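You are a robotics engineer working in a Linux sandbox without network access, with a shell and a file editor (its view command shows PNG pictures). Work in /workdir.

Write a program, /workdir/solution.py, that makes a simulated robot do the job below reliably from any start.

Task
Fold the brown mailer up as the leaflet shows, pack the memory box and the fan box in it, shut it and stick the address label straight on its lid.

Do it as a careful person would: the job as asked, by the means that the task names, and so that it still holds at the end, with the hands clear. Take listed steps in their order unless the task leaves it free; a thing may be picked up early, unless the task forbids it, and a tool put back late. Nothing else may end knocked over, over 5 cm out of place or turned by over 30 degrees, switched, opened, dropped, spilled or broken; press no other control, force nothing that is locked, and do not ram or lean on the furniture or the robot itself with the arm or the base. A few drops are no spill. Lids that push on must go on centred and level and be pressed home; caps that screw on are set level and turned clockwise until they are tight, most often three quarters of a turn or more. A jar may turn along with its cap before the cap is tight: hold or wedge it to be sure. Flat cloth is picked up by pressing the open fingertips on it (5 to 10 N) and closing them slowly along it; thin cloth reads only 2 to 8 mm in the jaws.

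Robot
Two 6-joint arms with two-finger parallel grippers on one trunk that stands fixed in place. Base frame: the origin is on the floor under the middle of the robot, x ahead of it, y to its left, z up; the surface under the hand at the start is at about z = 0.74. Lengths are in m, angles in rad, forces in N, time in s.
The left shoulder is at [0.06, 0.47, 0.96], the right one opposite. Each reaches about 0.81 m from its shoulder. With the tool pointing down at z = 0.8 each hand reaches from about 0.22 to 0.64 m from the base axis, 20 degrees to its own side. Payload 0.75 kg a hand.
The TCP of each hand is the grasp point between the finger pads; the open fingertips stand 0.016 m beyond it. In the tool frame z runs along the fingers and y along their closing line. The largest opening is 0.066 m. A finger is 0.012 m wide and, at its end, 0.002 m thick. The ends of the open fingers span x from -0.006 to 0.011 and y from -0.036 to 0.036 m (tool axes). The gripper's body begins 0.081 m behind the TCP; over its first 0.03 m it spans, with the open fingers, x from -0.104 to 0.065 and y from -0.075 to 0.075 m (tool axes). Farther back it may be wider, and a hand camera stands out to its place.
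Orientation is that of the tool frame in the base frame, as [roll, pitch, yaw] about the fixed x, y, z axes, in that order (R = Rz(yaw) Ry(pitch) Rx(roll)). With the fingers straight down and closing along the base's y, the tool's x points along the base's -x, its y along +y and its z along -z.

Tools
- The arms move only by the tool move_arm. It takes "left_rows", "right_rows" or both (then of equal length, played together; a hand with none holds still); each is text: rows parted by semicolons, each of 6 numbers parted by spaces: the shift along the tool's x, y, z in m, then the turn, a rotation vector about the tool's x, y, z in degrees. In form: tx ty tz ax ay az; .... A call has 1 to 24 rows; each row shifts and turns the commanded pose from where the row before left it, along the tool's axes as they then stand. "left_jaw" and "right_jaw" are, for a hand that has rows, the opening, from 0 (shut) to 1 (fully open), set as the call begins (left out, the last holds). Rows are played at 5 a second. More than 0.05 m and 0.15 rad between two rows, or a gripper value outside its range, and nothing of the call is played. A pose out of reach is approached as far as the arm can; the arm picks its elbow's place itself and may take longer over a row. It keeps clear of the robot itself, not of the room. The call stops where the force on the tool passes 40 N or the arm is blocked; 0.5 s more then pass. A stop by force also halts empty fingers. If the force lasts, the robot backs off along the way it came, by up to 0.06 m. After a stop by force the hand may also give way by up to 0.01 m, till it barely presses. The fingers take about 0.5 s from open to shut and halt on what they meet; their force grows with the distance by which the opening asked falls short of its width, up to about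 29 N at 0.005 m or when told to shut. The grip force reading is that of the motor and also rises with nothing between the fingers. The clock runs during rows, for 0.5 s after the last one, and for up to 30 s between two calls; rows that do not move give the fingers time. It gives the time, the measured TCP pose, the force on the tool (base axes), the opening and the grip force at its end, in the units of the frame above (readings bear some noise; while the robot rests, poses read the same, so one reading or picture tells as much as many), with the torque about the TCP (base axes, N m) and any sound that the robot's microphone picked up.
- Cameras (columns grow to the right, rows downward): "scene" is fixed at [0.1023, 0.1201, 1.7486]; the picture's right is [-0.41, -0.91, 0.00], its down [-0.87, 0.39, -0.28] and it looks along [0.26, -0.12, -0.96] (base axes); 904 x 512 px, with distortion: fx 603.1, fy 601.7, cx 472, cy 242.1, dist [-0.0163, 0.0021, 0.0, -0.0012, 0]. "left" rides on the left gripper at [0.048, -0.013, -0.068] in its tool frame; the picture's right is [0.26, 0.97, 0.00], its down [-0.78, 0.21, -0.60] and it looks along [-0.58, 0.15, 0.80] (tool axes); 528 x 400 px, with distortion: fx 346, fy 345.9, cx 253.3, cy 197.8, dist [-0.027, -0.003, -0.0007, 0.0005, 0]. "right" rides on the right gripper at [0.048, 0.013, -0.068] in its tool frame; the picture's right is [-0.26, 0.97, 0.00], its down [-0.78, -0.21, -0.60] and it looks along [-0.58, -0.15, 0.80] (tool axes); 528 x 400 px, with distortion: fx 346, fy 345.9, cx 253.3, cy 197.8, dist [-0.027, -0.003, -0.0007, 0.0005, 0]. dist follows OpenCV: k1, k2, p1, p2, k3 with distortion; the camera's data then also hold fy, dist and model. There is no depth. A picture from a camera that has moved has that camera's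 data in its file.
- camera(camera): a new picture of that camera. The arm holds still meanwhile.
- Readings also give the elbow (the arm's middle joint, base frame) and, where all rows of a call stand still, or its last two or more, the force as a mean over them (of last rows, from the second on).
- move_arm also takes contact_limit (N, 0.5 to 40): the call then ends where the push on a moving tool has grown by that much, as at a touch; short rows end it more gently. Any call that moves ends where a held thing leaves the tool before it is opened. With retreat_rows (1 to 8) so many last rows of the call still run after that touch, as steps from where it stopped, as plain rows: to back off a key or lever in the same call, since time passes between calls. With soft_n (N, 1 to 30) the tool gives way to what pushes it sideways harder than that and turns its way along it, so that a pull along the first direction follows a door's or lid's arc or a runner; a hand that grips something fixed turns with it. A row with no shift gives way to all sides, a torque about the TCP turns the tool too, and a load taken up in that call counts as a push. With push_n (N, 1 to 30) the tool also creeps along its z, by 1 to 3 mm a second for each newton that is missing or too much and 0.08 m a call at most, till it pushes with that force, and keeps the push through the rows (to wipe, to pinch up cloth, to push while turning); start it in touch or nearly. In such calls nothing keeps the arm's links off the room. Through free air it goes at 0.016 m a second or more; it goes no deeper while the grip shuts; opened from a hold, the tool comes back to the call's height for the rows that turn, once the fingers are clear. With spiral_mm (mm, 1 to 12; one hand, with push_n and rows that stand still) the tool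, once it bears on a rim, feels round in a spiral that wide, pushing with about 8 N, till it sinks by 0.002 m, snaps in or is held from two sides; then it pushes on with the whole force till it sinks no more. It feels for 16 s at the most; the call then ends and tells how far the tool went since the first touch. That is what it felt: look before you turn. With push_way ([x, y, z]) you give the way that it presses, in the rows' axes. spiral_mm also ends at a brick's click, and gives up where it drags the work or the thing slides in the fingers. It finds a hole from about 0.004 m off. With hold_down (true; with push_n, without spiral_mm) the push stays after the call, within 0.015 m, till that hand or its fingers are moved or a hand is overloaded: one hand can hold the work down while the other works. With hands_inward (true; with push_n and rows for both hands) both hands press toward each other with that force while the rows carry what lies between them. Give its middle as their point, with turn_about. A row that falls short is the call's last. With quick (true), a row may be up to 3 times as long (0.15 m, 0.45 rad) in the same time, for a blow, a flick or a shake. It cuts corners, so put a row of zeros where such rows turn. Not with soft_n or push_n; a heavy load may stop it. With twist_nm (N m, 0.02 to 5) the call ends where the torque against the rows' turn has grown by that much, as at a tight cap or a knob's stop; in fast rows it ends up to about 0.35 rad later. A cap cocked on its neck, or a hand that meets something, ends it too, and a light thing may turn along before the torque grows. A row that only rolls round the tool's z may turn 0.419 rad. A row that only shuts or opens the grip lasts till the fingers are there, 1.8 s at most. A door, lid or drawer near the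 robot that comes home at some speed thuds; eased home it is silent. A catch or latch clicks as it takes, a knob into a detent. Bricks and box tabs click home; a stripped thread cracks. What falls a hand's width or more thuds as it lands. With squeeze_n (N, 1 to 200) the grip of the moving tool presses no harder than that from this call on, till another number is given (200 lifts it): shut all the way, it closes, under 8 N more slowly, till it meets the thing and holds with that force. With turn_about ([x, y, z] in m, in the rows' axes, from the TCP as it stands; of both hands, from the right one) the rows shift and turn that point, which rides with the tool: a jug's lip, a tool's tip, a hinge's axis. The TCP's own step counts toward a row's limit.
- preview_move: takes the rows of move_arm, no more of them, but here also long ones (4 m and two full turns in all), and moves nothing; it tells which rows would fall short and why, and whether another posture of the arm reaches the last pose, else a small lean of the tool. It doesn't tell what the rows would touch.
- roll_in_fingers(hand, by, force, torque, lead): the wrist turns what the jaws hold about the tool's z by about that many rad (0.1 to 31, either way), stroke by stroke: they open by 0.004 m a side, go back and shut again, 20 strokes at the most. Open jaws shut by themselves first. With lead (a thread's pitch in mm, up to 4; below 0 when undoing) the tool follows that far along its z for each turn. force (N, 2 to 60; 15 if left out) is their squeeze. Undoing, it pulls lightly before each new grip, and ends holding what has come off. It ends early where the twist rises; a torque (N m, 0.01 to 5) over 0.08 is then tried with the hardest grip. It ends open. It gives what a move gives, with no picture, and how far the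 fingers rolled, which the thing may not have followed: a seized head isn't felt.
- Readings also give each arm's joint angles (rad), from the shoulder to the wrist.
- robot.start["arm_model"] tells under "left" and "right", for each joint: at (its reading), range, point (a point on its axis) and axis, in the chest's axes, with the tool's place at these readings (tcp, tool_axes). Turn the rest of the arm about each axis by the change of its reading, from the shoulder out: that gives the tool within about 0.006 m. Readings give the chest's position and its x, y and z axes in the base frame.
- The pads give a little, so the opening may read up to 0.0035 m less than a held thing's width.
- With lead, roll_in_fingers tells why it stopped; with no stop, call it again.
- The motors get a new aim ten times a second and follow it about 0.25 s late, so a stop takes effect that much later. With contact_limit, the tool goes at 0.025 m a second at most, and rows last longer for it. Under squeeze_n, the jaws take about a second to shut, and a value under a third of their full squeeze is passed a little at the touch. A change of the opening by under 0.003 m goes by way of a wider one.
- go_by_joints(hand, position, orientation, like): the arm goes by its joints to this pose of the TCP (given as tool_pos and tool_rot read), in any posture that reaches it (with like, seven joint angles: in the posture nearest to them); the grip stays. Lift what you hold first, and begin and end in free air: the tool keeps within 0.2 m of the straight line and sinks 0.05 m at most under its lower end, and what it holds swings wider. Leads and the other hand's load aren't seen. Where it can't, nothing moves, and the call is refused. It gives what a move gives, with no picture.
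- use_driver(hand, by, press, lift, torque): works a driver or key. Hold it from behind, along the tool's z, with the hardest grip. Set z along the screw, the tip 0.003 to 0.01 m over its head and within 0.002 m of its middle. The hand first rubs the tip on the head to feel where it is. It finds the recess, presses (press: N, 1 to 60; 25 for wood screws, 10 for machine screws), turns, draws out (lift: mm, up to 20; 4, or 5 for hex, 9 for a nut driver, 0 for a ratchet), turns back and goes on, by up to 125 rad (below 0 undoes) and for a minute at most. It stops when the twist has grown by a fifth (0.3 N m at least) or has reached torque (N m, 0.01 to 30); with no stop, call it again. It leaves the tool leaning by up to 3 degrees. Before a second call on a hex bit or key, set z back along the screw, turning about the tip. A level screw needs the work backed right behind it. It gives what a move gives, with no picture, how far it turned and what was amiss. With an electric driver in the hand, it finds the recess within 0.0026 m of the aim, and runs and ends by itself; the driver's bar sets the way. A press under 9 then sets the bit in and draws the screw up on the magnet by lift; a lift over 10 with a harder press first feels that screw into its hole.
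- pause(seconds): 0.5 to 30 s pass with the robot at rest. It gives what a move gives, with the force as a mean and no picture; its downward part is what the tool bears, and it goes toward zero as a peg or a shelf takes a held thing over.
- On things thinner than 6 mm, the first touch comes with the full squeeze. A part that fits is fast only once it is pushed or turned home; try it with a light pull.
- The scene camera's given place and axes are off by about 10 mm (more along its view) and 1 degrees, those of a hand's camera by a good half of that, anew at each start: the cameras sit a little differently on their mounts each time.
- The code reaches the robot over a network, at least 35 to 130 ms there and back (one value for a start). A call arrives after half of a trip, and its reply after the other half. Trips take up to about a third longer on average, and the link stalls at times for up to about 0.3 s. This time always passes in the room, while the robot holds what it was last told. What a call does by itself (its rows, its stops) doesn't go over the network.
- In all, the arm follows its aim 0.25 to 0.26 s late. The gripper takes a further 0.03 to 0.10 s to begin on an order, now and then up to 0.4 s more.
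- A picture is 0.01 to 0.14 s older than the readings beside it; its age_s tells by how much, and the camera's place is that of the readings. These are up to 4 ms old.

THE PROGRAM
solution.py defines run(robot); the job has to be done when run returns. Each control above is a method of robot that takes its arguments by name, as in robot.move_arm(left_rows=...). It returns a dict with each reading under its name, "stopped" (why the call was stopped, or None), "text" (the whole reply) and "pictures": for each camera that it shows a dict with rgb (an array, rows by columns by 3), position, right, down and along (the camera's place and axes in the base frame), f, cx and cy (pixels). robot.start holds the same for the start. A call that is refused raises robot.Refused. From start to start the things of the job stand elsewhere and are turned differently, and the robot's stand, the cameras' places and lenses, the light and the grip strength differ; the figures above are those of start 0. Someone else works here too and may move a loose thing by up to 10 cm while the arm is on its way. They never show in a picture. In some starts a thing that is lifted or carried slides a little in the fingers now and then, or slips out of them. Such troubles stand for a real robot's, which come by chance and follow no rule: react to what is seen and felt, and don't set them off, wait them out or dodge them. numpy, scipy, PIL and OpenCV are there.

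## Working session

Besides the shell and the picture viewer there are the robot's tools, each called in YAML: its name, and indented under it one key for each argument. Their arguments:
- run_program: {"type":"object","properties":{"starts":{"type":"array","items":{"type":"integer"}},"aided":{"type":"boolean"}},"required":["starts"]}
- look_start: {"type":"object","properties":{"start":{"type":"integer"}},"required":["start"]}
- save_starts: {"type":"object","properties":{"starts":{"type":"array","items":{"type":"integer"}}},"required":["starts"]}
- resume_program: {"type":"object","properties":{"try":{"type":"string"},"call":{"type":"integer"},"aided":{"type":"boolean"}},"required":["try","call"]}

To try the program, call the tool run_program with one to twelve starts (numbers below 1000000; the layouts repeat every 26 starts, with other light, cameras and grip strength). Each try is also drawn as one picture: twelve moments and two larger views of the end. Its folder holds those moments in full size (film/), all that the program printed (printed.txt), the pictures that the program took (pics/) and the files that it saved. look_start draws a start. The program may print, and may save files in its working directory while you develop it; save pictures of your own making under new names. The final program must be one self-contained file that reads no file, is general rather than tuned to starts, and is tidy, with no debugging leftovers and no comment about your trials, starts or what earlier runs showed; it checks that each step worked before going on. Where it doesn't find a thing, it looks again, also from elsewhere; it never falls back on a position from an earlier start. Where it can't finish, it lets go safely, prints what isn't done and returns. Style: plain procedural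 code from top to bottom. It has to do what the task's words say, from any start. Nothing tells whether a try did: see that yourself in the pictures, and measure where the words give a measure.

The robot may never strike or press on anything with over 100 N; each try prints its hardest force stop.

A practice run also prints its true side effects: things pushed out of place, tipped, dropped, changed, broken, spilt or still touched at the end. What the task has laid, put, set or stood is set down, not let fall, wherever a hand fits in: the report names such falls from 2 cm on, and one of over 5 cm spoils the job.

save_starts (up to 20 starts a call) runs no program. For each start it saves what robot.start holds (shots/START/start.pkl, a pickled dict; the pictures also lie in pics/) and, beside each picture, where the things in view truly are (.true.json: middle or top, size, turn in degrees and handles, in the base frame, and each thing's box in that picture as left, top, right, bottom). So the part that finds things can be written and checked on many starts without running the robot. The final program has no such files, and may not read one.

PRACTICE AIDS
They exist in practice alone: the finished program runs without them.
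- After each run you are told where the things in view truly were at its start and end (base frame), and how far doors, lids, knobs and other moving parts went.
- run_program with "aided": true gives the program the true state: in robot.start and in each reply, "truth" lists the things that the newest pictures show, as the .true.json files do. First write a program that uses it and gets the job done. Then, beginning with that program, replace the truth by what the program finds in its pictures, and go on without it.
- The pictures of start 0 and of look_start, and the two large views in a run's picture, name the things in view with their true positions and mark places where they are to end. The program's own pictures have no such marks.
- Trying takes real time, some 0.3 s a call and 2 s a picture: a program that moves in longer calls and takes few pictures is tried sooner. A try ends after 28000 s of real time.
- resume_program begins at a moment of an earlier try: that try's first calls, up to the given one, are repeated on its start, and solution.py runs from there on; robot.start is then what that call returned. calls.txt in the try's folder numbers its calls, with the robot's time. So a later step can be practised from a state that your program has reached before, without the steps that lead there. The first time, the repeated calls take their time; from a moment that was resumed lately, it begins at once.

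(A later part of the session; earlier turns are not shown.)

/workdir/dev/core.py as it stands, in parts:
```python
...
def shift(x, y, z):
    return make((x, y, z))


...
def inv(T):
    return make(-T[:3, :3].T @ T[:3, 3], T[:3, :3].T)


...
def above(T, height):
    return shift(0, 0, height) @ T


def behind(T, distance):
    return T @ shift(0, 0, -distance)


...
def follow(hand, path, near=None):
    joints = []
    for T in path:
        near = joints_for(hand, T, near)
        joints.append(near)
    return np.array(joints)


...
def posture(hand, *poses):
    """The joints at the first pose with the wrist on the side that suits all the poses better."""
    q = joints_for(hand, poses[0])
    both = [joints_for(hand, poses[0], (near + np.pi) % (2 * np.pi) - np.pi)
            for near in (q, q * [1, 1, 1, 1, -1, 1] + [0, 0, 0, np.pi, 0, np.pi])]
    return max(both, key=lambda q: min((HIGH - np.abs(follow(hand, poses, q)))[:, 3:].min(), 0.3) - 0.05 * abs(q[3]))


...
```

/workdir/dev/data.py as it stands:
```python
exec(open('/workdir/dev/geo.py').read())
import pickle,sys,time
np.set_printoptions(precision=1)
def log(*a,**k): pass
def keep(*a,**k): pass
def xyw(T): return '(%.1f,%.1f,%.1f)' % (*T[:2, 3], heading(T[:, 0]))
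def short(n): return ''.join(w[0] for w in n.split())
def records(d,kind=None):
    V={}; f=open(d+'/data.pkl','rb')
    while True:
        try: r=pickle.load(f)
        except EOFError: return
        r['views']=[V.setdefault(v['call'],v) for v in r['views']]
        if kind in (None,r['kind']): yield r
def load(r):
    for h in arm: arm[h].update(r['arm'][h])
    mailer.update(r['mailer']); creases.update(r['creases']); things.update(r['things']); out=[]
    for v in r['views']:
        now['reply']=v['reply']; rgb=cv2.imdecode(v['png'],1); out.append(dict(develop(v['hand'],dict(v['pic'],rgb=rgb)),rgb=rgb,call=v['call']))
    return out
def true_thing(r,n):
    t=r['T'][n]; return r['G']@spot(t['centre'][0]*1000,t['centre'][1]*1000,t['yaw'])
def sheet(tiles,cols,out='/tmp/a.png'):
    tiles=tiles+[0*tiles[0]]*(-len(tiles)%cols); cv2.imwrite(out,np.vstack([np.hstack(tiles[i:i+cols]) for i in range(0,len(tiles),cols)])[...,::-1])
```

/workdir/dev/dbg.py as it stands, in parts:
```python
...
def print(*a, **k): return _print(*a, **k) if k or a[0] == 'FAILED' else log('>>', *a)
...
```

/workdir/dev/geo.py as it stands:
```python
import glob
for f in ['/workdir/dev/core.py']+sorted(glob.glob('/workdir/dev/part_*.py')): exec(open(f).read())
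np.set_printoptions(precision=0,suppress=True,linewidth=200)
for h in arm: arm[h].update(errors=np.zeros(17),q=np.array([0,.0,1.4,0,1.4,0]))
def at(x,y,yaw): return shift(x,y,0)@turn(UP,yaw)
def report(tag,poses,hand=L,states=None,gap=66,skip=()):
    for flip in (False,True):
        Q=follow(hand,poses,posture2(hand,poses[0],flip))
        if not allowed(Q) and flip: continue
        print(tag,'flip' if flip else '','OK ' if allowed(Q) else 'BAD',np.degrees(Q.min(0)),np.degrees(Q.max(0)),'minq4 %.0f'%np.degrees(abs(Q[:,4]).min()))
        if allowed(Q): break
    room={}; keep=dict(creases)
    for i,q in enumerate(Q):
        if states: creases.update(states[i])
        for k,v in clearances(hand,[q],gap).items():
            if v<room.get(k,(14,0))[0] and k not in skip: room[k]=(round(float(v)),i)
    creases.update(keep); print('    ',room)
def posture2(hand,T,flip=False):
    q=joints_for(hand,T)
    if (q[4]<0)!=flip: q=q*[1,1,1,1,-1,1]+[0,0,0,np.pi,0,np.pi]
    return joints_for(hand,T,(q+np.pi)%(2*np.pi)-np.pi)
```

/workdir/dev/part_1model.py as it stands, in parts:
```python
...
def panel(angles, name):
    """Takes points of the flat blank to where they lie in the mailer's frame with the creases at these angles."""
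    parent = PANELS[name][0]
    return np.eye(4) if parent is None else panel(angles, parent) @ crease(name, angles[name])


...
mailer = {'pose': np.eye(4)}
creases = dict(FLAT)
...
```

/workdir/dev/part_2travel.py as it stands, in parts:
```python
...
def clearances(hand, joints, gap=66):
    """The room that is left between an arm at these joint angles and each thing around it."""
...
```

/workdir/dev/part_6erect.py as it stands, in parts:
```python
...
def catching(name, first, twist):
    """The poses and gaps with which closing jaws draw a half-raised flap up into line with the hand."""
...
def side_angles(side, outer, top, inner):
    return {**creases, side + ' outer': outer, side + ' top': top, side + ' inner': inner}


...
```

```bash
cd /workdir && grep -A8 ' caught' runs/058_start43/log.txt | cut -c1-130 | head -12; grep -n "swing((90" runs/058_start43/solution.py; grep -n "press=7" runs/058_start43/solution.py; for s in 73 52 55 76; do echo == $s; sed -n '/MARK fold_right_ears/,/MARK fold_right_side/p' runs/065_start$s/log.txt | grep 'upright\|top\|forked\|pinched\|drawn\|!!' | sed 's/F([^)]*)//; s/ l(/ (/; s/^ *//' | cut -c1-100; done; grep -h BAD runs/065*/log.txt | cut -c1-140
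```

```text
  #236 caught l(-193,-13,42)e(-1,2,3)F(-6,6,-4)w1.9 f=86 b=90 lfe=82 lbe=85 lo=3 lt=7 li=44 rfe=-8 rbe=-17
  #238 swung l(-69,-14,113)e(-3,1,2)F(-1,-6,3)w1.9 lfe=89 lbe=90 lo=89 lt=4 li=32
  #239 pulled l(-62,-14,109)e(3,1,-1)F(-9,1,8)w3.0 lfe=93 lbe=98 lt=10
  #240 curled l(-47,-13,98)e(2,2,5)F(-13,-12,28)w2.3 lfe=102 lbe=119 lt=31
  #242 eased l(-50,-13,100)e(-0,2,7)F(-0,-4,5)w1.9 b=86 lfe=93 lbe=94 lt=25 li=36
  #246 left l(-120,-34,142)e(-3,0,1)F(-2,6,-2)w23.9 lfe=83 lbe=85 lo=51 lt=14 li=28
#252 look 0.91 0.3s moved (0.1,-0.9,0.3) err (0.0,0.9,0.2) tilt 0 f=84/86 lfe=92/83 lo=49 li=27 
  #256 upright l(-100,3,87)e(3,3,1)F(-4,6,-2)w37.5 lfe=90 lbe=90 lo=90 lt=20 li=33
  #257 top l(-101,4,69)e(-2,4,7)F(2,1,13)w37.8 lo=84 lt=68 li=55
1588:    swing((90, 5, 30), (90, 32, 30))
1594:    swing((90, 32, 30), (55, 18, 28))
1256:    move(L, T, press=7 * unit(way) - 14 * UP)
1586:    move(L, *[aim(L)] * 6, press=7 * mailer['pose'][:3, 0] - 6 * UP)
== 73
#408 upright (99,-1,105)e(-2,-1,1)w37.6 M(0,0,-0)t2 ro=90 rt=14 ri=11
#409 top (80,-2,68)e(2,-2,2)w38.3 li=86 rbe=90 rt=94
#410 forked (76,-1,22)e(-1,-1,1)w38.0 ri=55
#412 pinched (88,0,22)e(-2,0,-1)w8.0 rt=68 ri=112
!! 414 {'heard': 'click, click'}
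#414 drawn (88,-0,12)e(-2,-0,-1)w8.9 rt=81 ri=100
== 52
#394 upright (98,-0,106)e(-4,-0,2)w37.4 ro=90 rt=15 ri=12
#395 top (78,-1,68)e(-0,-1,2)w38.1 li=85 rbe=90 rt=90
#396 forked (75,-0,22)e(-2,-0,1)w38.5 lt=95 rt=97 ri=53
#398 pinched (88,0,22)e(-2,0,-1)w8.0 M(-3,-0,0)t0 rt=68 ri=112
!! 400 {'heard': 'click, click'}
#400 drawn (89,-1,13)e(-1,-1,-0)w9.2 M(-3,-0,0)t0 rt=81 ri=100
== 55
#371 upright (100,-2,105)e(-1,-2,1)w37.7 ro=90 rt=17 ri=12
#372 top (80,-1,66)e(2,-1,1)w37.7 rbe=90 rt=96
#373 forked (76,-2,22)e(-1,-2,1)w38.4 ri=51
#375 pinched (90,-1,22)e(0,-1,-1)w8.0 rt=68 ri=112
!! 377 {'heard': 'click, click'}
#377 drawn (90,-1,12)e(0,-1,-1)w9.3 rt=81 ri=99
== 76
#374 upright (97,-2,104)e(-3,-2,1)w37.4 M(0,1,-0)t2 rfe=90 ro=90 rt=16 ri=12
#375 top (80,-3,66)e(1,-3,2)w37.8 rbe=90 rt=96
#376 forked (75,-3,22)e(-2,-3,1)w38.0 ri=55
#378 pinched (86,-2,22)e(-4,-2,-1)w8.1 M(-3,2,-0)t0 rt=69 ri=111
!! 380 {'heard': 'click, click'}
#380 drawn (86,-2,13)e(-4,-2,-0)w9.0 M(-3,2,-0)t0 rt=82 ri=99
#357 look 0.55 0.5s moved (-4.2,-3.0,0.2) err (-3.6,-4.5,0.6)t1 lo=97/90 rbe=79/85 BAD
#388 look 0.66 0.5s moved (-3.4,1.6,0.3) err (-1.2,-2.0,0.6)t0 l=-3/-3 ro=37/38 ri=3/1 rw=0/14 BAD
#409 look 0.65 0.5s moved (-1.1,-4.7,0.8) err (2.1,-4.5,0.8)t0 lo=97/90 ro=91 ri=90 rw=0/14 BAD
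#430 look 0.53 0.5s moved (-3.4,-2.1,-0.3) err (-3.4,-2.0,-1.3)t0 lo=97/90 rw=86 BAD
#707 look 0.17 0.5s moved (-29.6,-19.6,-0.8) err (-23.2,16.4,-8.8)t0 f=90/86 b=89/89 l=32/7 t=68/73 BAD
#722 look 0.68 0.5s moved (1.4,10.2,-0.6) err (1.5,3.5,-0.3)t0 l=10/4 t=73/58 BAD
#731 look 0.64 0.4s moved (1.0,0.5,-0.5) err (1.0,0.5,-0.5)t0 t=73/58 BAD
#873 look 0.60 2.1s moved (10.9,4.0,-180.0) err (4.7,0.1,-179.4)t0 f=90/86 l=86/92 BAD
#490 look 0.55 0.5s moved (-4.4,-6.5,1.8) err (-1.7,2.5,-0.1)t0 lo=97/90 ro=96/90 BAD
#516 look 0.56 0.4s moved (-0.5,2.2,0.1) err (-0.5,2.2,0.1)t0 lo=97/90 ro=94/90 BAD
#542 look 0.60 0.5s moved (-0.1,1.6,-0.1) err (-0.1,1.6,-0.1)t0 lo=97/90 BAD
#633 look 0.57 0.4s moved (0.2,0.1,0.0) err (0.3,3.1,0.1)t0 lo=97/90 BAD
#718 look 0.52 0.5s moved (-0.1,-5.3,2.4) err (0.3,0.5,0.3)t0 b=90 l=87/90 t=94 lo=97/90 ro=94/90 BAD
#402 look 0.83 0.6s moved (2.2,0.4,0.4) err (0.6,-0.9,0.4)t0 l=-8/-8 ro=38/39 ri=4/1 rw=-0/18 BAD
#423 look 0.67 0.5s moved (-1.8,-1.7,0.7) err (0.4,-1.9,-0.3)t0 ro=90 ri=90 rw=0/18 BAD
#631 look 0.83 0.5s moved (0.6,0.0,0.0) err (0.5,0.3,0.1)t0 l=123/95 t=90/84 BAD
#743 look 0.26 2.2s moved (-128.9,3.8,176.1) err (-129.3,5.7,175.9)t0 l=93/94 BAD
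#338 look 0.68 0.5s moved (-1.6,-0.7,0.4) err (-1.1,-1.6,0.7)t1 rbe=104/81 BAD
```

```bash
cd /workdir && grep -h 'curled\| pulled' runs/065*/log.txt | awk '{print $2,$3}' | sed 's/l([^)]*)//; s/w[0-9.]*$//' | paste -sd' '; grep -h ' upright l(-\| top l(-' runs/065*/log.txt | awk '{print $2,$3}' | sed 's/w[0-9.]*$//' | paste -sd' '; grep -h NOWAY runs/065*/log.txt | sed 's/.*one //' | cut -c1-200; cat > /tmp/q.py <<'E'
exec(open('/workdir/dev/data.py').read())
r=[r for r in records('/workdir/runs/065_start59','track') if r['calls']<250][-1]; load(r); mailer['pose']=r['found'][1]; print(xyw(mailer['pose']))
for tw in (-28,-20,-12):
  hold=inv(panel(side_angles(L,0,0,55),'left inner'))@catching('left inner',28,tw)[0][-1]
  P=[mailer['pose']@panel(side_angles(L,*s),'left inner')@hold for s in ((0,0,55),(45,5,50),(90,5,30),(90,24,38),(90,30,38),(90,36,38),(90,42,38))]
  for T,q in zip(P,follow(L,P,posture(L,P[0]))):
    c=clearances(L,[q],3); print(tw,np.degrees(q).round(),{k:round(v) for k,v in c.items() if v<14 and k!='left inner'})
E
python3 /tmp/q.py
```

```text
pulled e(10,2,1)F(-6,-5,11) curled e(7,2,1)F(-9,-6,14) pulled e(-1,-2,-1)F(-10,1,6) curled e(-1,-2,1)F(-13,-6,16) pulled e(2,0,-1)F(-8,-1,5) curled e(1,1,3)F(-12,-10,21) pulled e(15,3,1)F(-4,-9,13) curled e(12,3,3)F(-8,-11,22) pulled e(4,0,-1)F(-8,-4,10) curled e(4,1,4)F(-12,-13,27) pulled e(2,0,-1)F(-10,1,5) curled e(2,1,4)F(-12,-8,22) pulled e(7,3,1)F(-7,-8,11) curled e(6,3,3)F(-9,-11,23)
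upright l(-101,1,87)e(2,1,1)F(-4,4,-1) top l(-96,2,65)e(0,2,1)F(1,1,6) upright l(-99,1,87)e(4,1,2)F(-4,4,0) top l(-98,1,65)e(-1,1,3)F(1,1,10) upright l(-101,1,89)e(3,1,3)F(-3,2,-1) top l(-97,2,68)e(-1,2,4)F(1,0,7) upright l(-92,-2,77)e(7,-2,-0)F(-1,0,-4) top l(-94,2,72)e(10,2,14)F(9,-17,32) upright l(-100,1,87)e(4,1,2)F(-4,2,0) top l(-97,1,67)e(-1,1,3)F(1,1,7) upright l(-101,3,87)e(2,3,2)F(-4,4,2) top l(-98,3,65)e(-1,3,2)F(2,-1,9)
[ -5.  28.  69. -59.  10.  21.] [  -2.   44.   58. -148.  -90.  -14.] [{}, {}]
NOWAY the left hand finds no free way [ 14. -40. 113.   6.  97. -38.] [ -42.    3.  107. -120. -107. -143.] [{}, {}]
NOWAY left hand out of reach, approached as far as the arm can [  5. -13. 133. -43.  -0. -25.] [ 19. -17. 120.  18.  74. -35.] [{}, {}]
[  2.  25.  63. -59.  15.  37.] [  -2.   44.   58. -147.  -92.  -11.] [{}, {}]
[  0.  29.  63. -52.  25.  23.] [  -2.   44.   57. -147.  -92.  -11.] [{}, {}]
NOWAY right hand out of reach, approached as far as the arm can [114.  34.  62. -59. 108. -42.] [115.  34.  61. -61. 108. -41.] [{}, {}]
[  1.  27.  60. -52.  23.  32.] [  -3.   44.   57. -146.  -91.  -16.] [{}, {}]
[ -5.  33.  62. -44.  28.  18.] [  -3.   44.   57. -146.  -92.  -16.] [{}, {}]
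NOWAY the left hand finds no free way [-12.  20.  88.  18.  78.  73.] [ -47.    9.   99. -123. -110. -125.] [{}, {}]
(407.5,288.7,-116.9)
-28 [-20.  35. 107.  53.  58. -79.] {'beyond': -7}
-28 [  8.   6. 132.   2.  13. -27.] {}
-28 [ 37.   8. 135. -78.  37.  63.] {}
-28 [ 51.  26. 131. -88.  66.  76.] {'front': 1, 'right front ear': 12}
-28 [ 53.  31. 129. -89.  71.  77.] {'front': 0, 'right front ear': 0}
-28 [ 54.  36. 127. -89.  77.  78.] {'front': 1, 'right front ear': 1}
-28 [ 55.  41. 125. -90.  82.  78.] {'platform': 14, 'front': 1, 'right front ear': 3}
-20 [-18.  36. 101.  43.  63. -69.] {'beyond': -5}
-20 [ 10.   8. 126.  -9.  25. -16.] {}
-20 [ 38.  10. 129. -63.  43.  49.] {}
-20 [ 51.  28. 125. -78.  68.  68.] {'other arm': 13, 'front': 2, 'right front ear': 13}
-20 [ 53.  33. 123. -79.  74.  70.] {'other arm': 8, 'front': 2, 'right front ear': 3}
-20 [ 54.  38. 121. -80.  79.  71.] {'other arm': 9, 'front': 2, 'right front ear': 2}
-20 [ 55.  43. 119. -82.  84.  72.] {'other arm': 12, 'front': 2, 'right front ear': 2}
-12 [-15.  39.  94.  35.  69. -62.] {'beyond': 0}
-12 [ 11.  12. 119. -12.  37. -12.] {}
-12 [ 38.  13. 122. -52.  51.  39.] {}
-12 [ 50.  30. 118. -69.  73.  60.] {'other arm': -4, 'front': 10, 'lid': 7, 'right front ear': 13, 'right wing': 7}
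-12 [ 52.  35. 116. -71.  78.  63.] {'other arm': -15, 'front': 5, 'lid': 5, 'right front ear': 5, 'right wing': 3}
-12 [ 53.  40. 114. -73.  83.  65.] {'other arm': -13, 'front': 5, 'lid': 5, 'right front ear': 5, 'right wing': 1}
-12 [ 54.  45. 112. -74.  88.  66.] {'other arm': -9, 'front': 1, 'back': 9, 'lid': 5, 'right front ear': 3, 'right back ear': 11, 'right wing': 2}
```

```bash
cd /workdir && cat > /tmp/q.py <<'E'
exec(open('/workdir/dev/data.py').read())
r=[r for r in records('/workdir/runs/065_start59','track') if r['calls']<250][-1]; load(r); mailer['pose']=r['found'][1]; print(xyw(mailer['pose']), creases['front'])
for dv,tw in ((-20,-28),(-26,-28),(-20,-36),(-12,-40)):
  C=catching('left inner',28,tw)[0]
  hold=inv(panel(side_angles(L,0,0,55),'left inner'))@shift(0,dv,0)@C[-1]
  P=[mailer['pose']@shift(0,dv,0)@above(behind(C[0],35),10)]+[mailer['pose']@panel(side_angles(L,*s),'left inner')@hold for s in ((0,0,55),(30,4,52),(45,5,50),(67,5,40),(90,5,30),(90,24,38),(90,32,38),(90,40,38))]
  print(dv,tw,hold[:3,3])
  for T,q in zip(P,follow(L,P,posture(L,P[0]))):
    c=clearances(L,[q],3); print('  ',np.degrees(q).round(),{k:round(v) for k,v in c.items() if v<20 and k!='left inner'})
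E
python3 /tmp/q.py
```

```text
(407.5,288.7,-116.9) 88.52979665635162
-20 -28 [-212.1  -35.     4. ]
   [-27.  33. 107.  48.  63. -80.] {'beyond': -34}
   [-22.  33. 110.  53.  58. -82.] {'beyond': -16}
   [ -6.  10. 130.  44.  26. -74.] {}
   [  6.   4. 136.   5.  12. -32.] {}
   [ 21.   1. 139. -64.  19.  42.] {}
   [ 38.   5. 139. -79.  38.  65.] {}
   [ 53.  25. 135. -88.  66.  79.] {'front': 7, 'right front ear': 15}
   [ 55.  32. 133. -88.  74.  80.] {'platform': 15, 'front': 7, 'right front ear': 15}
   [ 57.  39. 130. -88.  81.  81.] {'platform': -4, 'front': 6, 'right front ear': 7}
-26 -28 [-212.1  -41.     4. ]
   [-27.  33. 107.  48.  63. -81.] {'beyond': -37}
   [-23.  33. 111.  53.  59. -82.] {'beyond': -19}
   [ -6.  10. 131.  45.  26. -75.] {}
   [  6.   3. 137.   7.  12. -34.] {}
   [ 21.  -0. 140. -64.  19.  43.] {}
   [ 38.   4. 141. -80.  38.  66.] {}
   [ 53.  25. 136. -87.  66.  80.] {'front': 13}
   [ 56.  32. 134. -88.  74.  81.] {'platform': 14, 'front': 13}
   [ 58.  39. 131. -88.  81.  82.] {'platform': -9, 'front': 7, 'right front ear': 13}
-20 -36 [-212.1  -35.     4. ]
   [-29.  32. 113.  58.  61. -91.] {'beyond': -43}
   [-24.  33. 116.  64.  56. -93.] {'beyond': -17}
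   [  -8.   10.  135.   73.   25. -104.] {}
   [   4.    3.  141.   96.    7. -124.] {}
   [ 19.  -0. 145.  70. -13. -94.] {}
   [ 37.   4. 145.  79. -34. -95.] {}
   [ 53.  25. 141.  81. -64. -91.] {'front': 19}
   [ 55.  32. 138.  82. -72. -91.] {'platform': 5, 'front': 14}
   [ 57.  39. 136.  83. -79. -92.] {'platform': -12, 'front': 6, 'right front ear': 16}
-12 -40 [-212.1  -27.     4. ]
   [-30.  33. 115.  64.  60. -95.] {'beyond': -41}
   [-24.  33. 117.  70.  56. -98.] {'beyond': -13}
   [  -9.   11.  136.   87.   26. -118.] {}
   [   3.    5.  142.  128.   11. -157.] {}
   [ 18.   1. 146.  44. -14. -68.] {}
   [ 36.   5. 147.  68. -34. -85.] {}
   [ 51.  25. 142.  74. -65. -87.] {'front': 18}
   [ 54.  32. 140.  76. -72. -88.] {'platform': 2, 'front': 13}
   [ 56.  39. 137.  77. -79. -89.] {'platform': -12, 'front': 4, 'right front ear': 16}
```

```bash
cd /workdir; wc -l dev/*.py dev/b dev/m dev/s
```

```text
    29 dev/calfit.py
    38 dev/calfit2.py
    50 dev/calfit3.py
    16 dev/caltest.py
     1 dev/calvals.py
   388 dev/core.py
    24 dev/data.py
   112 dev/dbg.py
     4 dev/ed.py
    57 dev/flatfit.py
    21 dev/geo.py
    18 dev/kin.py
    25 dev/layouts.py
    84 dev/mock.py
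    12 dev/mont.py
    52 dev/opt.py
    69 dev/part_1model.py
   166 dev/part_2travel.py
   332 dev/part_3see.py
   158 dev/part_4find.py
    98 dev/part_5boxes.py
   490 dev/part_6erect.py
   180 dev/part_7shut.py
   127 dev/part_8label.py
    35 dev/part_9run.py
    11 dev/top.py
    17 dev/tt.py
    14 dev/tv.py
    12 dev/b
     4 dev/m
    12 dev/s
  2656 total
```

```bash
cd /workdir/dev; cat core.py
```

```text
"""Folds the mailer, packs the two boxes, shuts it and sticks the label on.

Lengths are in mm. The world frame is the robot's base frame with z = 0 on the table.
The mailer's frame lies under the middle of its floor: x to the right, y to the lid, z up.
A pose is a 4 x 4 matrix; that of a hand has its origin between the two fingertips.
"""
import re
from contextlib import contextmanager, suppress
from functools import lru_cache
from itertools import islice, permutations, product

import cv2
import numpy as np
from scipy.ndimage import map_coordinates
from scipy.optimize import least_squares
from scipy.spatial import ConvexHull, cKDTree
from scipy.spatial.transform import Rotation

L, R = 'left', 'right'
OTHER = {L: R, R: L}
UP = np.array([0., 0., 1.])


class Failed(Exception):
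    """A step of the job that could not be done."""


# ---------------------------------------------------------------- geometry

def unit(v):
    return np.asarray(v, float) / np.linalg.norm(v)


def make(p=(0, 0, 0), rot=None):
    T = np.eye(4)
    T[:3, 3] = p
    if rot is not None:
        T[:3, :3] = rot
    return T


def shift(x, y, z):
    return make((x, y, z))


def spin(vector):
    return cv2.Rodrigues(np.asarray(vector, float))[0]


def spin_of(T):
    return Rotation.from_matrix(T[:3, :3]).as_rotvec()


def turn(axis, degrees, about=(0, 0, 0)):
    rot = spin(unit(axis) * np.radians(degrees))
    return make(about - rot @ np.asarray(about, float), rot)


def inv(T):
    return make(-T[:3, :3].T @ T[:3, 3], T[:3, :3].T)


def apply(T, points):
    return np.asarray(points, float) @ T[:3, :3].T + T[:3, 3]


def sin(degrees):
    return np.sin(np.radians(degrees))


def cos(degrees):
    return np.cos(np.radians(degrees))


def heading(v):
    return np.degrees(np.arctan2(v[1], v[0]))


def tool(p, roll, tilt=0, toward=0):
    """Fingertips at p with the camera's side facing roll, then tilted to point toward a heading."""
    T = turn((sin(toward), -cos(toward), 0), tilt) @ turn(UP, roll) @ turn((1, 0, 0), 180)
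    return make(p, T[:3, :3])


def spot(x, y, yaw):
    return shift(x, y, 0) @ turn(UP, yaw)


def level(T):
    return spot(*T[:2, 3], heading(T[:, 0]))


def above(T, height):
    return shift(0, 0, height) @ T


def behind(T, distance):
    return T @ shift(0, 0, -distance)


def oblong(left, right, near, far):
    return [(left, near), (right, near), (right, far), (left, far)]


def solid(outline, *heights):
    return np.array([(u, v, z) for z in heights for u, v in outline], float)


def apart(A, B):
    return np.linalg.norm((B - A)[:3, 3])


def askew(A, B):
    return np.degrees(np.linalg.norm(spin_of(inv(A) @ B)))


def through(stops, step, angle):
    """The poses that lead from the first stop through the others, in steps of at most so many mm and degrees."""
    poses = []
    for A, B in zip(stops, stops[1:]):
        n = int(max(1, np.ceil(apart(A, B) / step), np.ceil(askew(A, B) / angle)))
        way, rv = (B - A)[:3, 3] / n, spin_of(inv(A) @ B) / n
        poses += [make(A[:3, 3] + way * i, A[:3, :3] @ spin(rv * i)) for i in range(1, n + 1)]
    return poses


# ---------------------------------------------------------------- the arms

TABLE = 740.
SIDE = {L: -1, R: 1}
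SHOULDER = {L: np.array([60., 470., 220.]), R: np.array([60., -470., 220.])}
UPPER_ARM, FOREARM, HAND, BEND = np.hypot(300, 59.55), 300., 199.8, np.arctan2(59.55, 300)
TIP = shift(3.6, 0, 17)
LOW = np.array([-3.02, -1.78, 0.3, -3.02, -1.8, -3.02])
HIGH = np.array([3.02, 1.205, 3.07, 3.02, 2.17, 3.02])
STIFFNESS = np.array([54., 300., 250., 20., 50., 10.])

now = {}
arm = {L: {}, R: {}}


def about_y(a):
    c, s = np.cos(a), np.sin(a)
    return np.array([[c, 0, s], [0, 1, 0], [-s, 0, c]])


def about_z(a):
    c, s = np.cos(a), np.sin(a)
    return np.array([[c, -s, 0], [s, c, 0], [0, 0, 1]])


def forward(hand, q):
    """The TCP's pose as the robot reckons it from its joints."""
    s = SIDE[hand]
    waist = about_z(s * q[0])
    fore = waist @ about_y(q[1] + q[2])
    rot = fore @ about_z(s * q[3]) @ about_y(q[4]) @ about_z(s * q[5])
    elbow = SHOULDER[hand] + UPPER_ARM * (waist @ about_y(q[1] + BEND))[:, 2]
    return make(elbow + FOREARM * fore[:, 2] + HAND * rot[:, 2], rot)


def backward(hand, T, near):
    """The joints for a TCP pose that lie nearest to the given ones; too far a pose breaks the elbow's limit."""
    s = SIDE[hand]
    w = T[:3, 3] - HAND * T[:3, 2] - SHOULDER[hand]
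    d = min(np.linalg.norm(w), UPPER_ARM + FOREARM - 1e-6)
    q0 = s * np.arctan2(w[1], w[0])
    q1 = (np.arctan2(np.hypot(w[0], w[1]), w[2]) - BEND
          - np.arccos((UPPER_ARM ** 2 + d * d - FOREARM ** 2) / (2 * UPPER_ARM * d)))
    q2 = np.pi + BEND - np.arccos((UPPER_ARM ** 2 + FOREARM ** 2 - d * d) / (2 * UPPER_ARM * FOREARM))
    M = (about_z(s * q0) @ about_y(q1 + q2)).T @ T[:3, :3]
    pitch = np.arccos(np.clip(M[2, 2], -1, 1))
    changes = [np.array([q0, q1, q2, s * np.arctan2(f * M[1, 2], f * M[0, 2]), f * pitch,
                         s * np.arctan2(f * M[2, 1], -f * M[2, 0])]) - near for f in (1, -1)]
    return near + min(((c + np.pi) % (2 * np.pi) - np.pi for c in changes), key=lambda c: c @ c)


def base_error(hand, errors):
    return make(SHOULDER[hand] + errors[12:15], spin([errors[15], errors[16], 0])) @ make(-SHOULDER[hand])


def true_pose(hand, q, errors=None):
    """Where the fingertips really are; errors: camera mount (6), joint offsets (6), arm base (5)."""
    errors = arm[hand]['errors'] if errors is None else errors
    return base_error(hand, errors) @ forward(hand, q + errors[6:12]) @ TIP


def joints_for(hand, T, near=None):
    errors = arm[hand]['errors']
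    near = arm[hand]['q'] if near is None else near
    return backward(hand, inv(base_error(hand, errors)) @ T @ inv(TIP), near + errors[6:12]) - errors[6:12]


def mount(hand, errors=None):
    """The camera's pose in the fingertips' frame."""
    errors = arm[hand]['errors'] if errors is None else errors
    stated = arm[hand]['mount']
    return inv(TIP) @ make(stated[:3, 3] + errors[:3], spin(errors[3:6]) @ stated[:3, :3])


def follow(hand, path, near=None):
    joints = []
    for T in path:
        near = joints_for(hand, T, near)
        joints.append(near)
    return np.array(joints)


def allowed(q):
    return bool(np.all((q > LOW) & (q < HIGH)))


def read_pose(hand):
    reply = now['reply']
    return make(np.array(reply[hand + '_tool_pos']) * 1000 - TABLE * UP,
                Rotation.from_euler('xyz', reply[hand + '_tool_rot']).as_matrix())


def stated_pose(picture):
    axes = Rotation.from_matrix(np.column_stack([picture[key] for key in ('right', 'down', 'along')]))
    return make(np.array(picture['position']) * 1000 - TABLE * UP, axes.as_matrix())


def read_joints(hand):
    return backward(hand, read_pose(hand), np.delete(now['reply'][hand + '_joint angles'], 2))


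def where(hand):
    return true_pose(hand, read_joints(hand))


def aim(hand):
    return true_pose(hand, arm[hand]['q'])


def width(hand):
    return now['reply'][hand + '_width'] * 1000


def force(hand):
    return np.array(now['reply'][hand + '_ft_force'])


def lag(q, way):
    """How far the joints stay behind their command, from friction and from the arm's weight."""
    s, c = np.sin([q[1] + q[2], q[3], q[4]]), np.cos([q[1] + q[2], q[3], q[4]])
    elbow = 3.09 * s[0] + 0.54 * (s[0] * c[2] + c[0] * c[1] * s[2])
    shoulder = 5.82 * np.sin(q[1] + BEND) + elbow
    stick = np.array([4.6, 2.6 + 1.65 * abs(shoulder), 3 * elbow, 3.5, 3, 6.7])
    sag = np.array([0, 2.4 * shoulder + 2, 4.3 * elbow, -8.6 * s.prod(), -2, 0])
    return (stick * way - sag) / 1000


def give(hand, q, push):
    """How far the joints yield when the fingertips push with this force."""
    tips = np.array([(forward(hand, q + dq) @ TIP)[:3, 3] for dq in np.r_[np.eye(6), np.zeros((1, 6))] * 1e-3])
    return (tips[:6] - tips[6]) @ push / STIFFNESS


def take_over(hand):
    arm[hand].update(command=read_joints(hand), q=read_joints(hand), way=np.zeros(6), press=0 * UP, exact=False)


def begin(robot):
    now.update(robot=robot, reply=robot.start, clicks=0)
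    for hand in arm:
        arm[hand].update(errors=np.zeros(17), load=np.zeros((0, 3)),
                         mount=inv(read_pose(hand)) @ stated_pose(robot.start['pictures'][hand]))
        take_over(hand)


def commands_for(hand, joints, press):
    a = arm[hand]
    commands = [a['command']]
    for q, push in zip(joints, np.linspace(a['press'], press, len(joints) + 1)[1:]):
        change = q - a['q'] + give(hand, q, push - a['press'])
        a.update(way=np.clip(a['way'] + 300 * change, -1, 1), q=q, press=push)
        commands.append(np.clip(q + lag(q, a['way']) + give(hand, q, push), LOW - 0.015, HIGH + 0.015))
    a['command'] = commands[-1]
    return commands


def rows_through(hand, commands):
    poses = [forward(hand, q) for q in commands]
    steps = [inv(A) @ B for A, B in zip(poses, poses[1:])]
    return [np.r_[step[:3, 3] / 1000, np.degrees(spin_of(step))] for step in steps]


def rows_needed(hand, first, last):
    count = int(np.abs(last - first).max() / 0.2) + 1
    while any(np.linalg.norm(row[:3]) > 0.042 or np.linalg.norm(row[3:]) > 8.2
              for row in rows_through(hand, np.linspace(first, last, count + 1))):
        count += 1
    return count


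def send(commands, jaws, options):
    """Plays joint commands as rows. A stop makes both arms forget their command, and with it their push."""
    steps = {hand: [path[0]] for hand, path in commands.items()}
    for i in range(min(map(len, commands.values())) - 1):
        count = max(rows_needed(hand, *path[i:i + 2]) for hand, path in commands.items())
        for hand, path in commands.items():
            steps[hand] += list(np.linspace(*path[i:i + 2], count + 1)[1:])
    total = min(map(len, steps.values()))
    for first in range(0, total - 1, 24):
        call = {hand + '_jaw': float(np.clip(gap / 66, 0, 1)) for hand, gap in jaws.items() if not first}
        for hand in steps:
            rows = rows_through(hand, steps[hand][first:first + 25])
            call[hand + '_rows'] = ';'.join(' '.join('%.6f' % v for v in row) for row in rows)
        reply = now['reply'] = now['robot'].move_arm(**call, **options)
        now['clicks'] += str(reply.get('heard')).count('click')
        trouble = reply['stopped'] or next((key for key in reply if 'out of reach' in key), None)
        if trouble and 'held thing' in trouble:
            row = re.search(r'row (\d+)', trouble)
            done = min(first + (int(row[1]) if row else 24), total - 1)
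            rest = {hand: steps.get(hand, [arm[hand]['command']] * total)[done:] for hand in arm}
            for hand in arm:
                rest[hand].insert(0, read_joints(hand) + lag(read_joints(hand), 0) / 3)
                arm[hand]['exact'] = False
            return send(rest, {}, {})
        if trouble:
            for hand in arm:
                take_over(hand)
            raise Failed(trouble)
    for hand in commands:
        a = arm[hand]
        if abs(read_joints(hand)[3] - a['q'][3]) > np.pi / 2:
            a.update({key: backward(hand, forward(hand, a[key]), read_joints(hand)) for key in ('q', 'command')})


def play(joints, jaws=None, presses=None, **options):
    """Takes the arms through equally long lists of joint angles."""
    for hand, path in joints.items():
        if not allowed(path):
            raise Failed('the %s arm does not reach' % hand)
    send({hand: commands_for(hand, path, (presses or {}).get(hand, arm[hand]['press']))
          for hand, path in joints.items()}, jaws or {}, options)


def move(hand, *poses, step=35, angle=6.3, jaw=None, press=None, **options):
    play({hand: follow(hand, through([aim(hand), *poses], step, angle))}, None if jaw is None else {hand: jaw},
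         None if press is None else {hand: press}, **options)


def grip(hand, gap, **options):
    move(hand, aim(hand), aim(hand), jaw=gap, **options)
    return width(hand)


def bear(hand, newtons):
    move(hand, aim(hand), aim(hand), aim(hand), press=-newtons * UP)


def settle(hand, T, within=1, axes=(1, 1, 1)):
    """Goes to a pose and aims past it by as much as the fingertips fall short."""
    move(hand, T, step=8)
    for _ in range(3):
        short = (T - where(hand))[:3, 3] * axes
        if np.linalg.norm(short) > within:
            move(hand, make(np.clip(0.8 * short, -4, 4)) @ aim(hand))


def wait(seconds):
    now['reply'] = now['robot'].pause(seconds=seconds)


def slack(joints):
    """Degrees by which the joints stay off their stops, the wrist off straight and the elbow off stretched."""
    return np.degrees(min((joints - LOW).min(), (HIGH - joints).min(), np.abs(joints[:, 4]).min() + 0.02,
                          joints[:, 2].min() - 0.85))


def posture(hand, *poses):
    """The joints at the first pose with the wrist on the side that suits all the poses better."""
    q = joints_for(hand, poses[0])
    both = [joints_for(hand, poses[0], (near + np.pi) % (2 * np.pi) - np.pi)
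            for near in (q, q * [1, 1, 1, 1, -1, 1] + [0, 0, 0, np.pi, 0, np.pi])]
    return max(both, key=lambda q: min((HIGH - np.abs(follow(hand, poses, q)))[:, 3:].min(), 0.3) - 0.05 * abs(q[3]))


def reset(hand):
    """Gives the arm its pose outright, after which the commanded pose is known exactly."""
    q = arm[hand]['q'] + lag(arm[hand]['q'], 0)
    T = forward(hand, q)
    now['reply'] = now['robot'].go_by_joints(
        hand=hand, position=list((T[:3, 3] + TABLE * UP) / 1000), like=list(np.insert(q, 2, 0)),
        orientation=list(Rotation.from_matrix(T[:3, :3]).as_euler('xyz')))
    arm[hand].update(command=q, way=np.zeros(6), exact=True)
```

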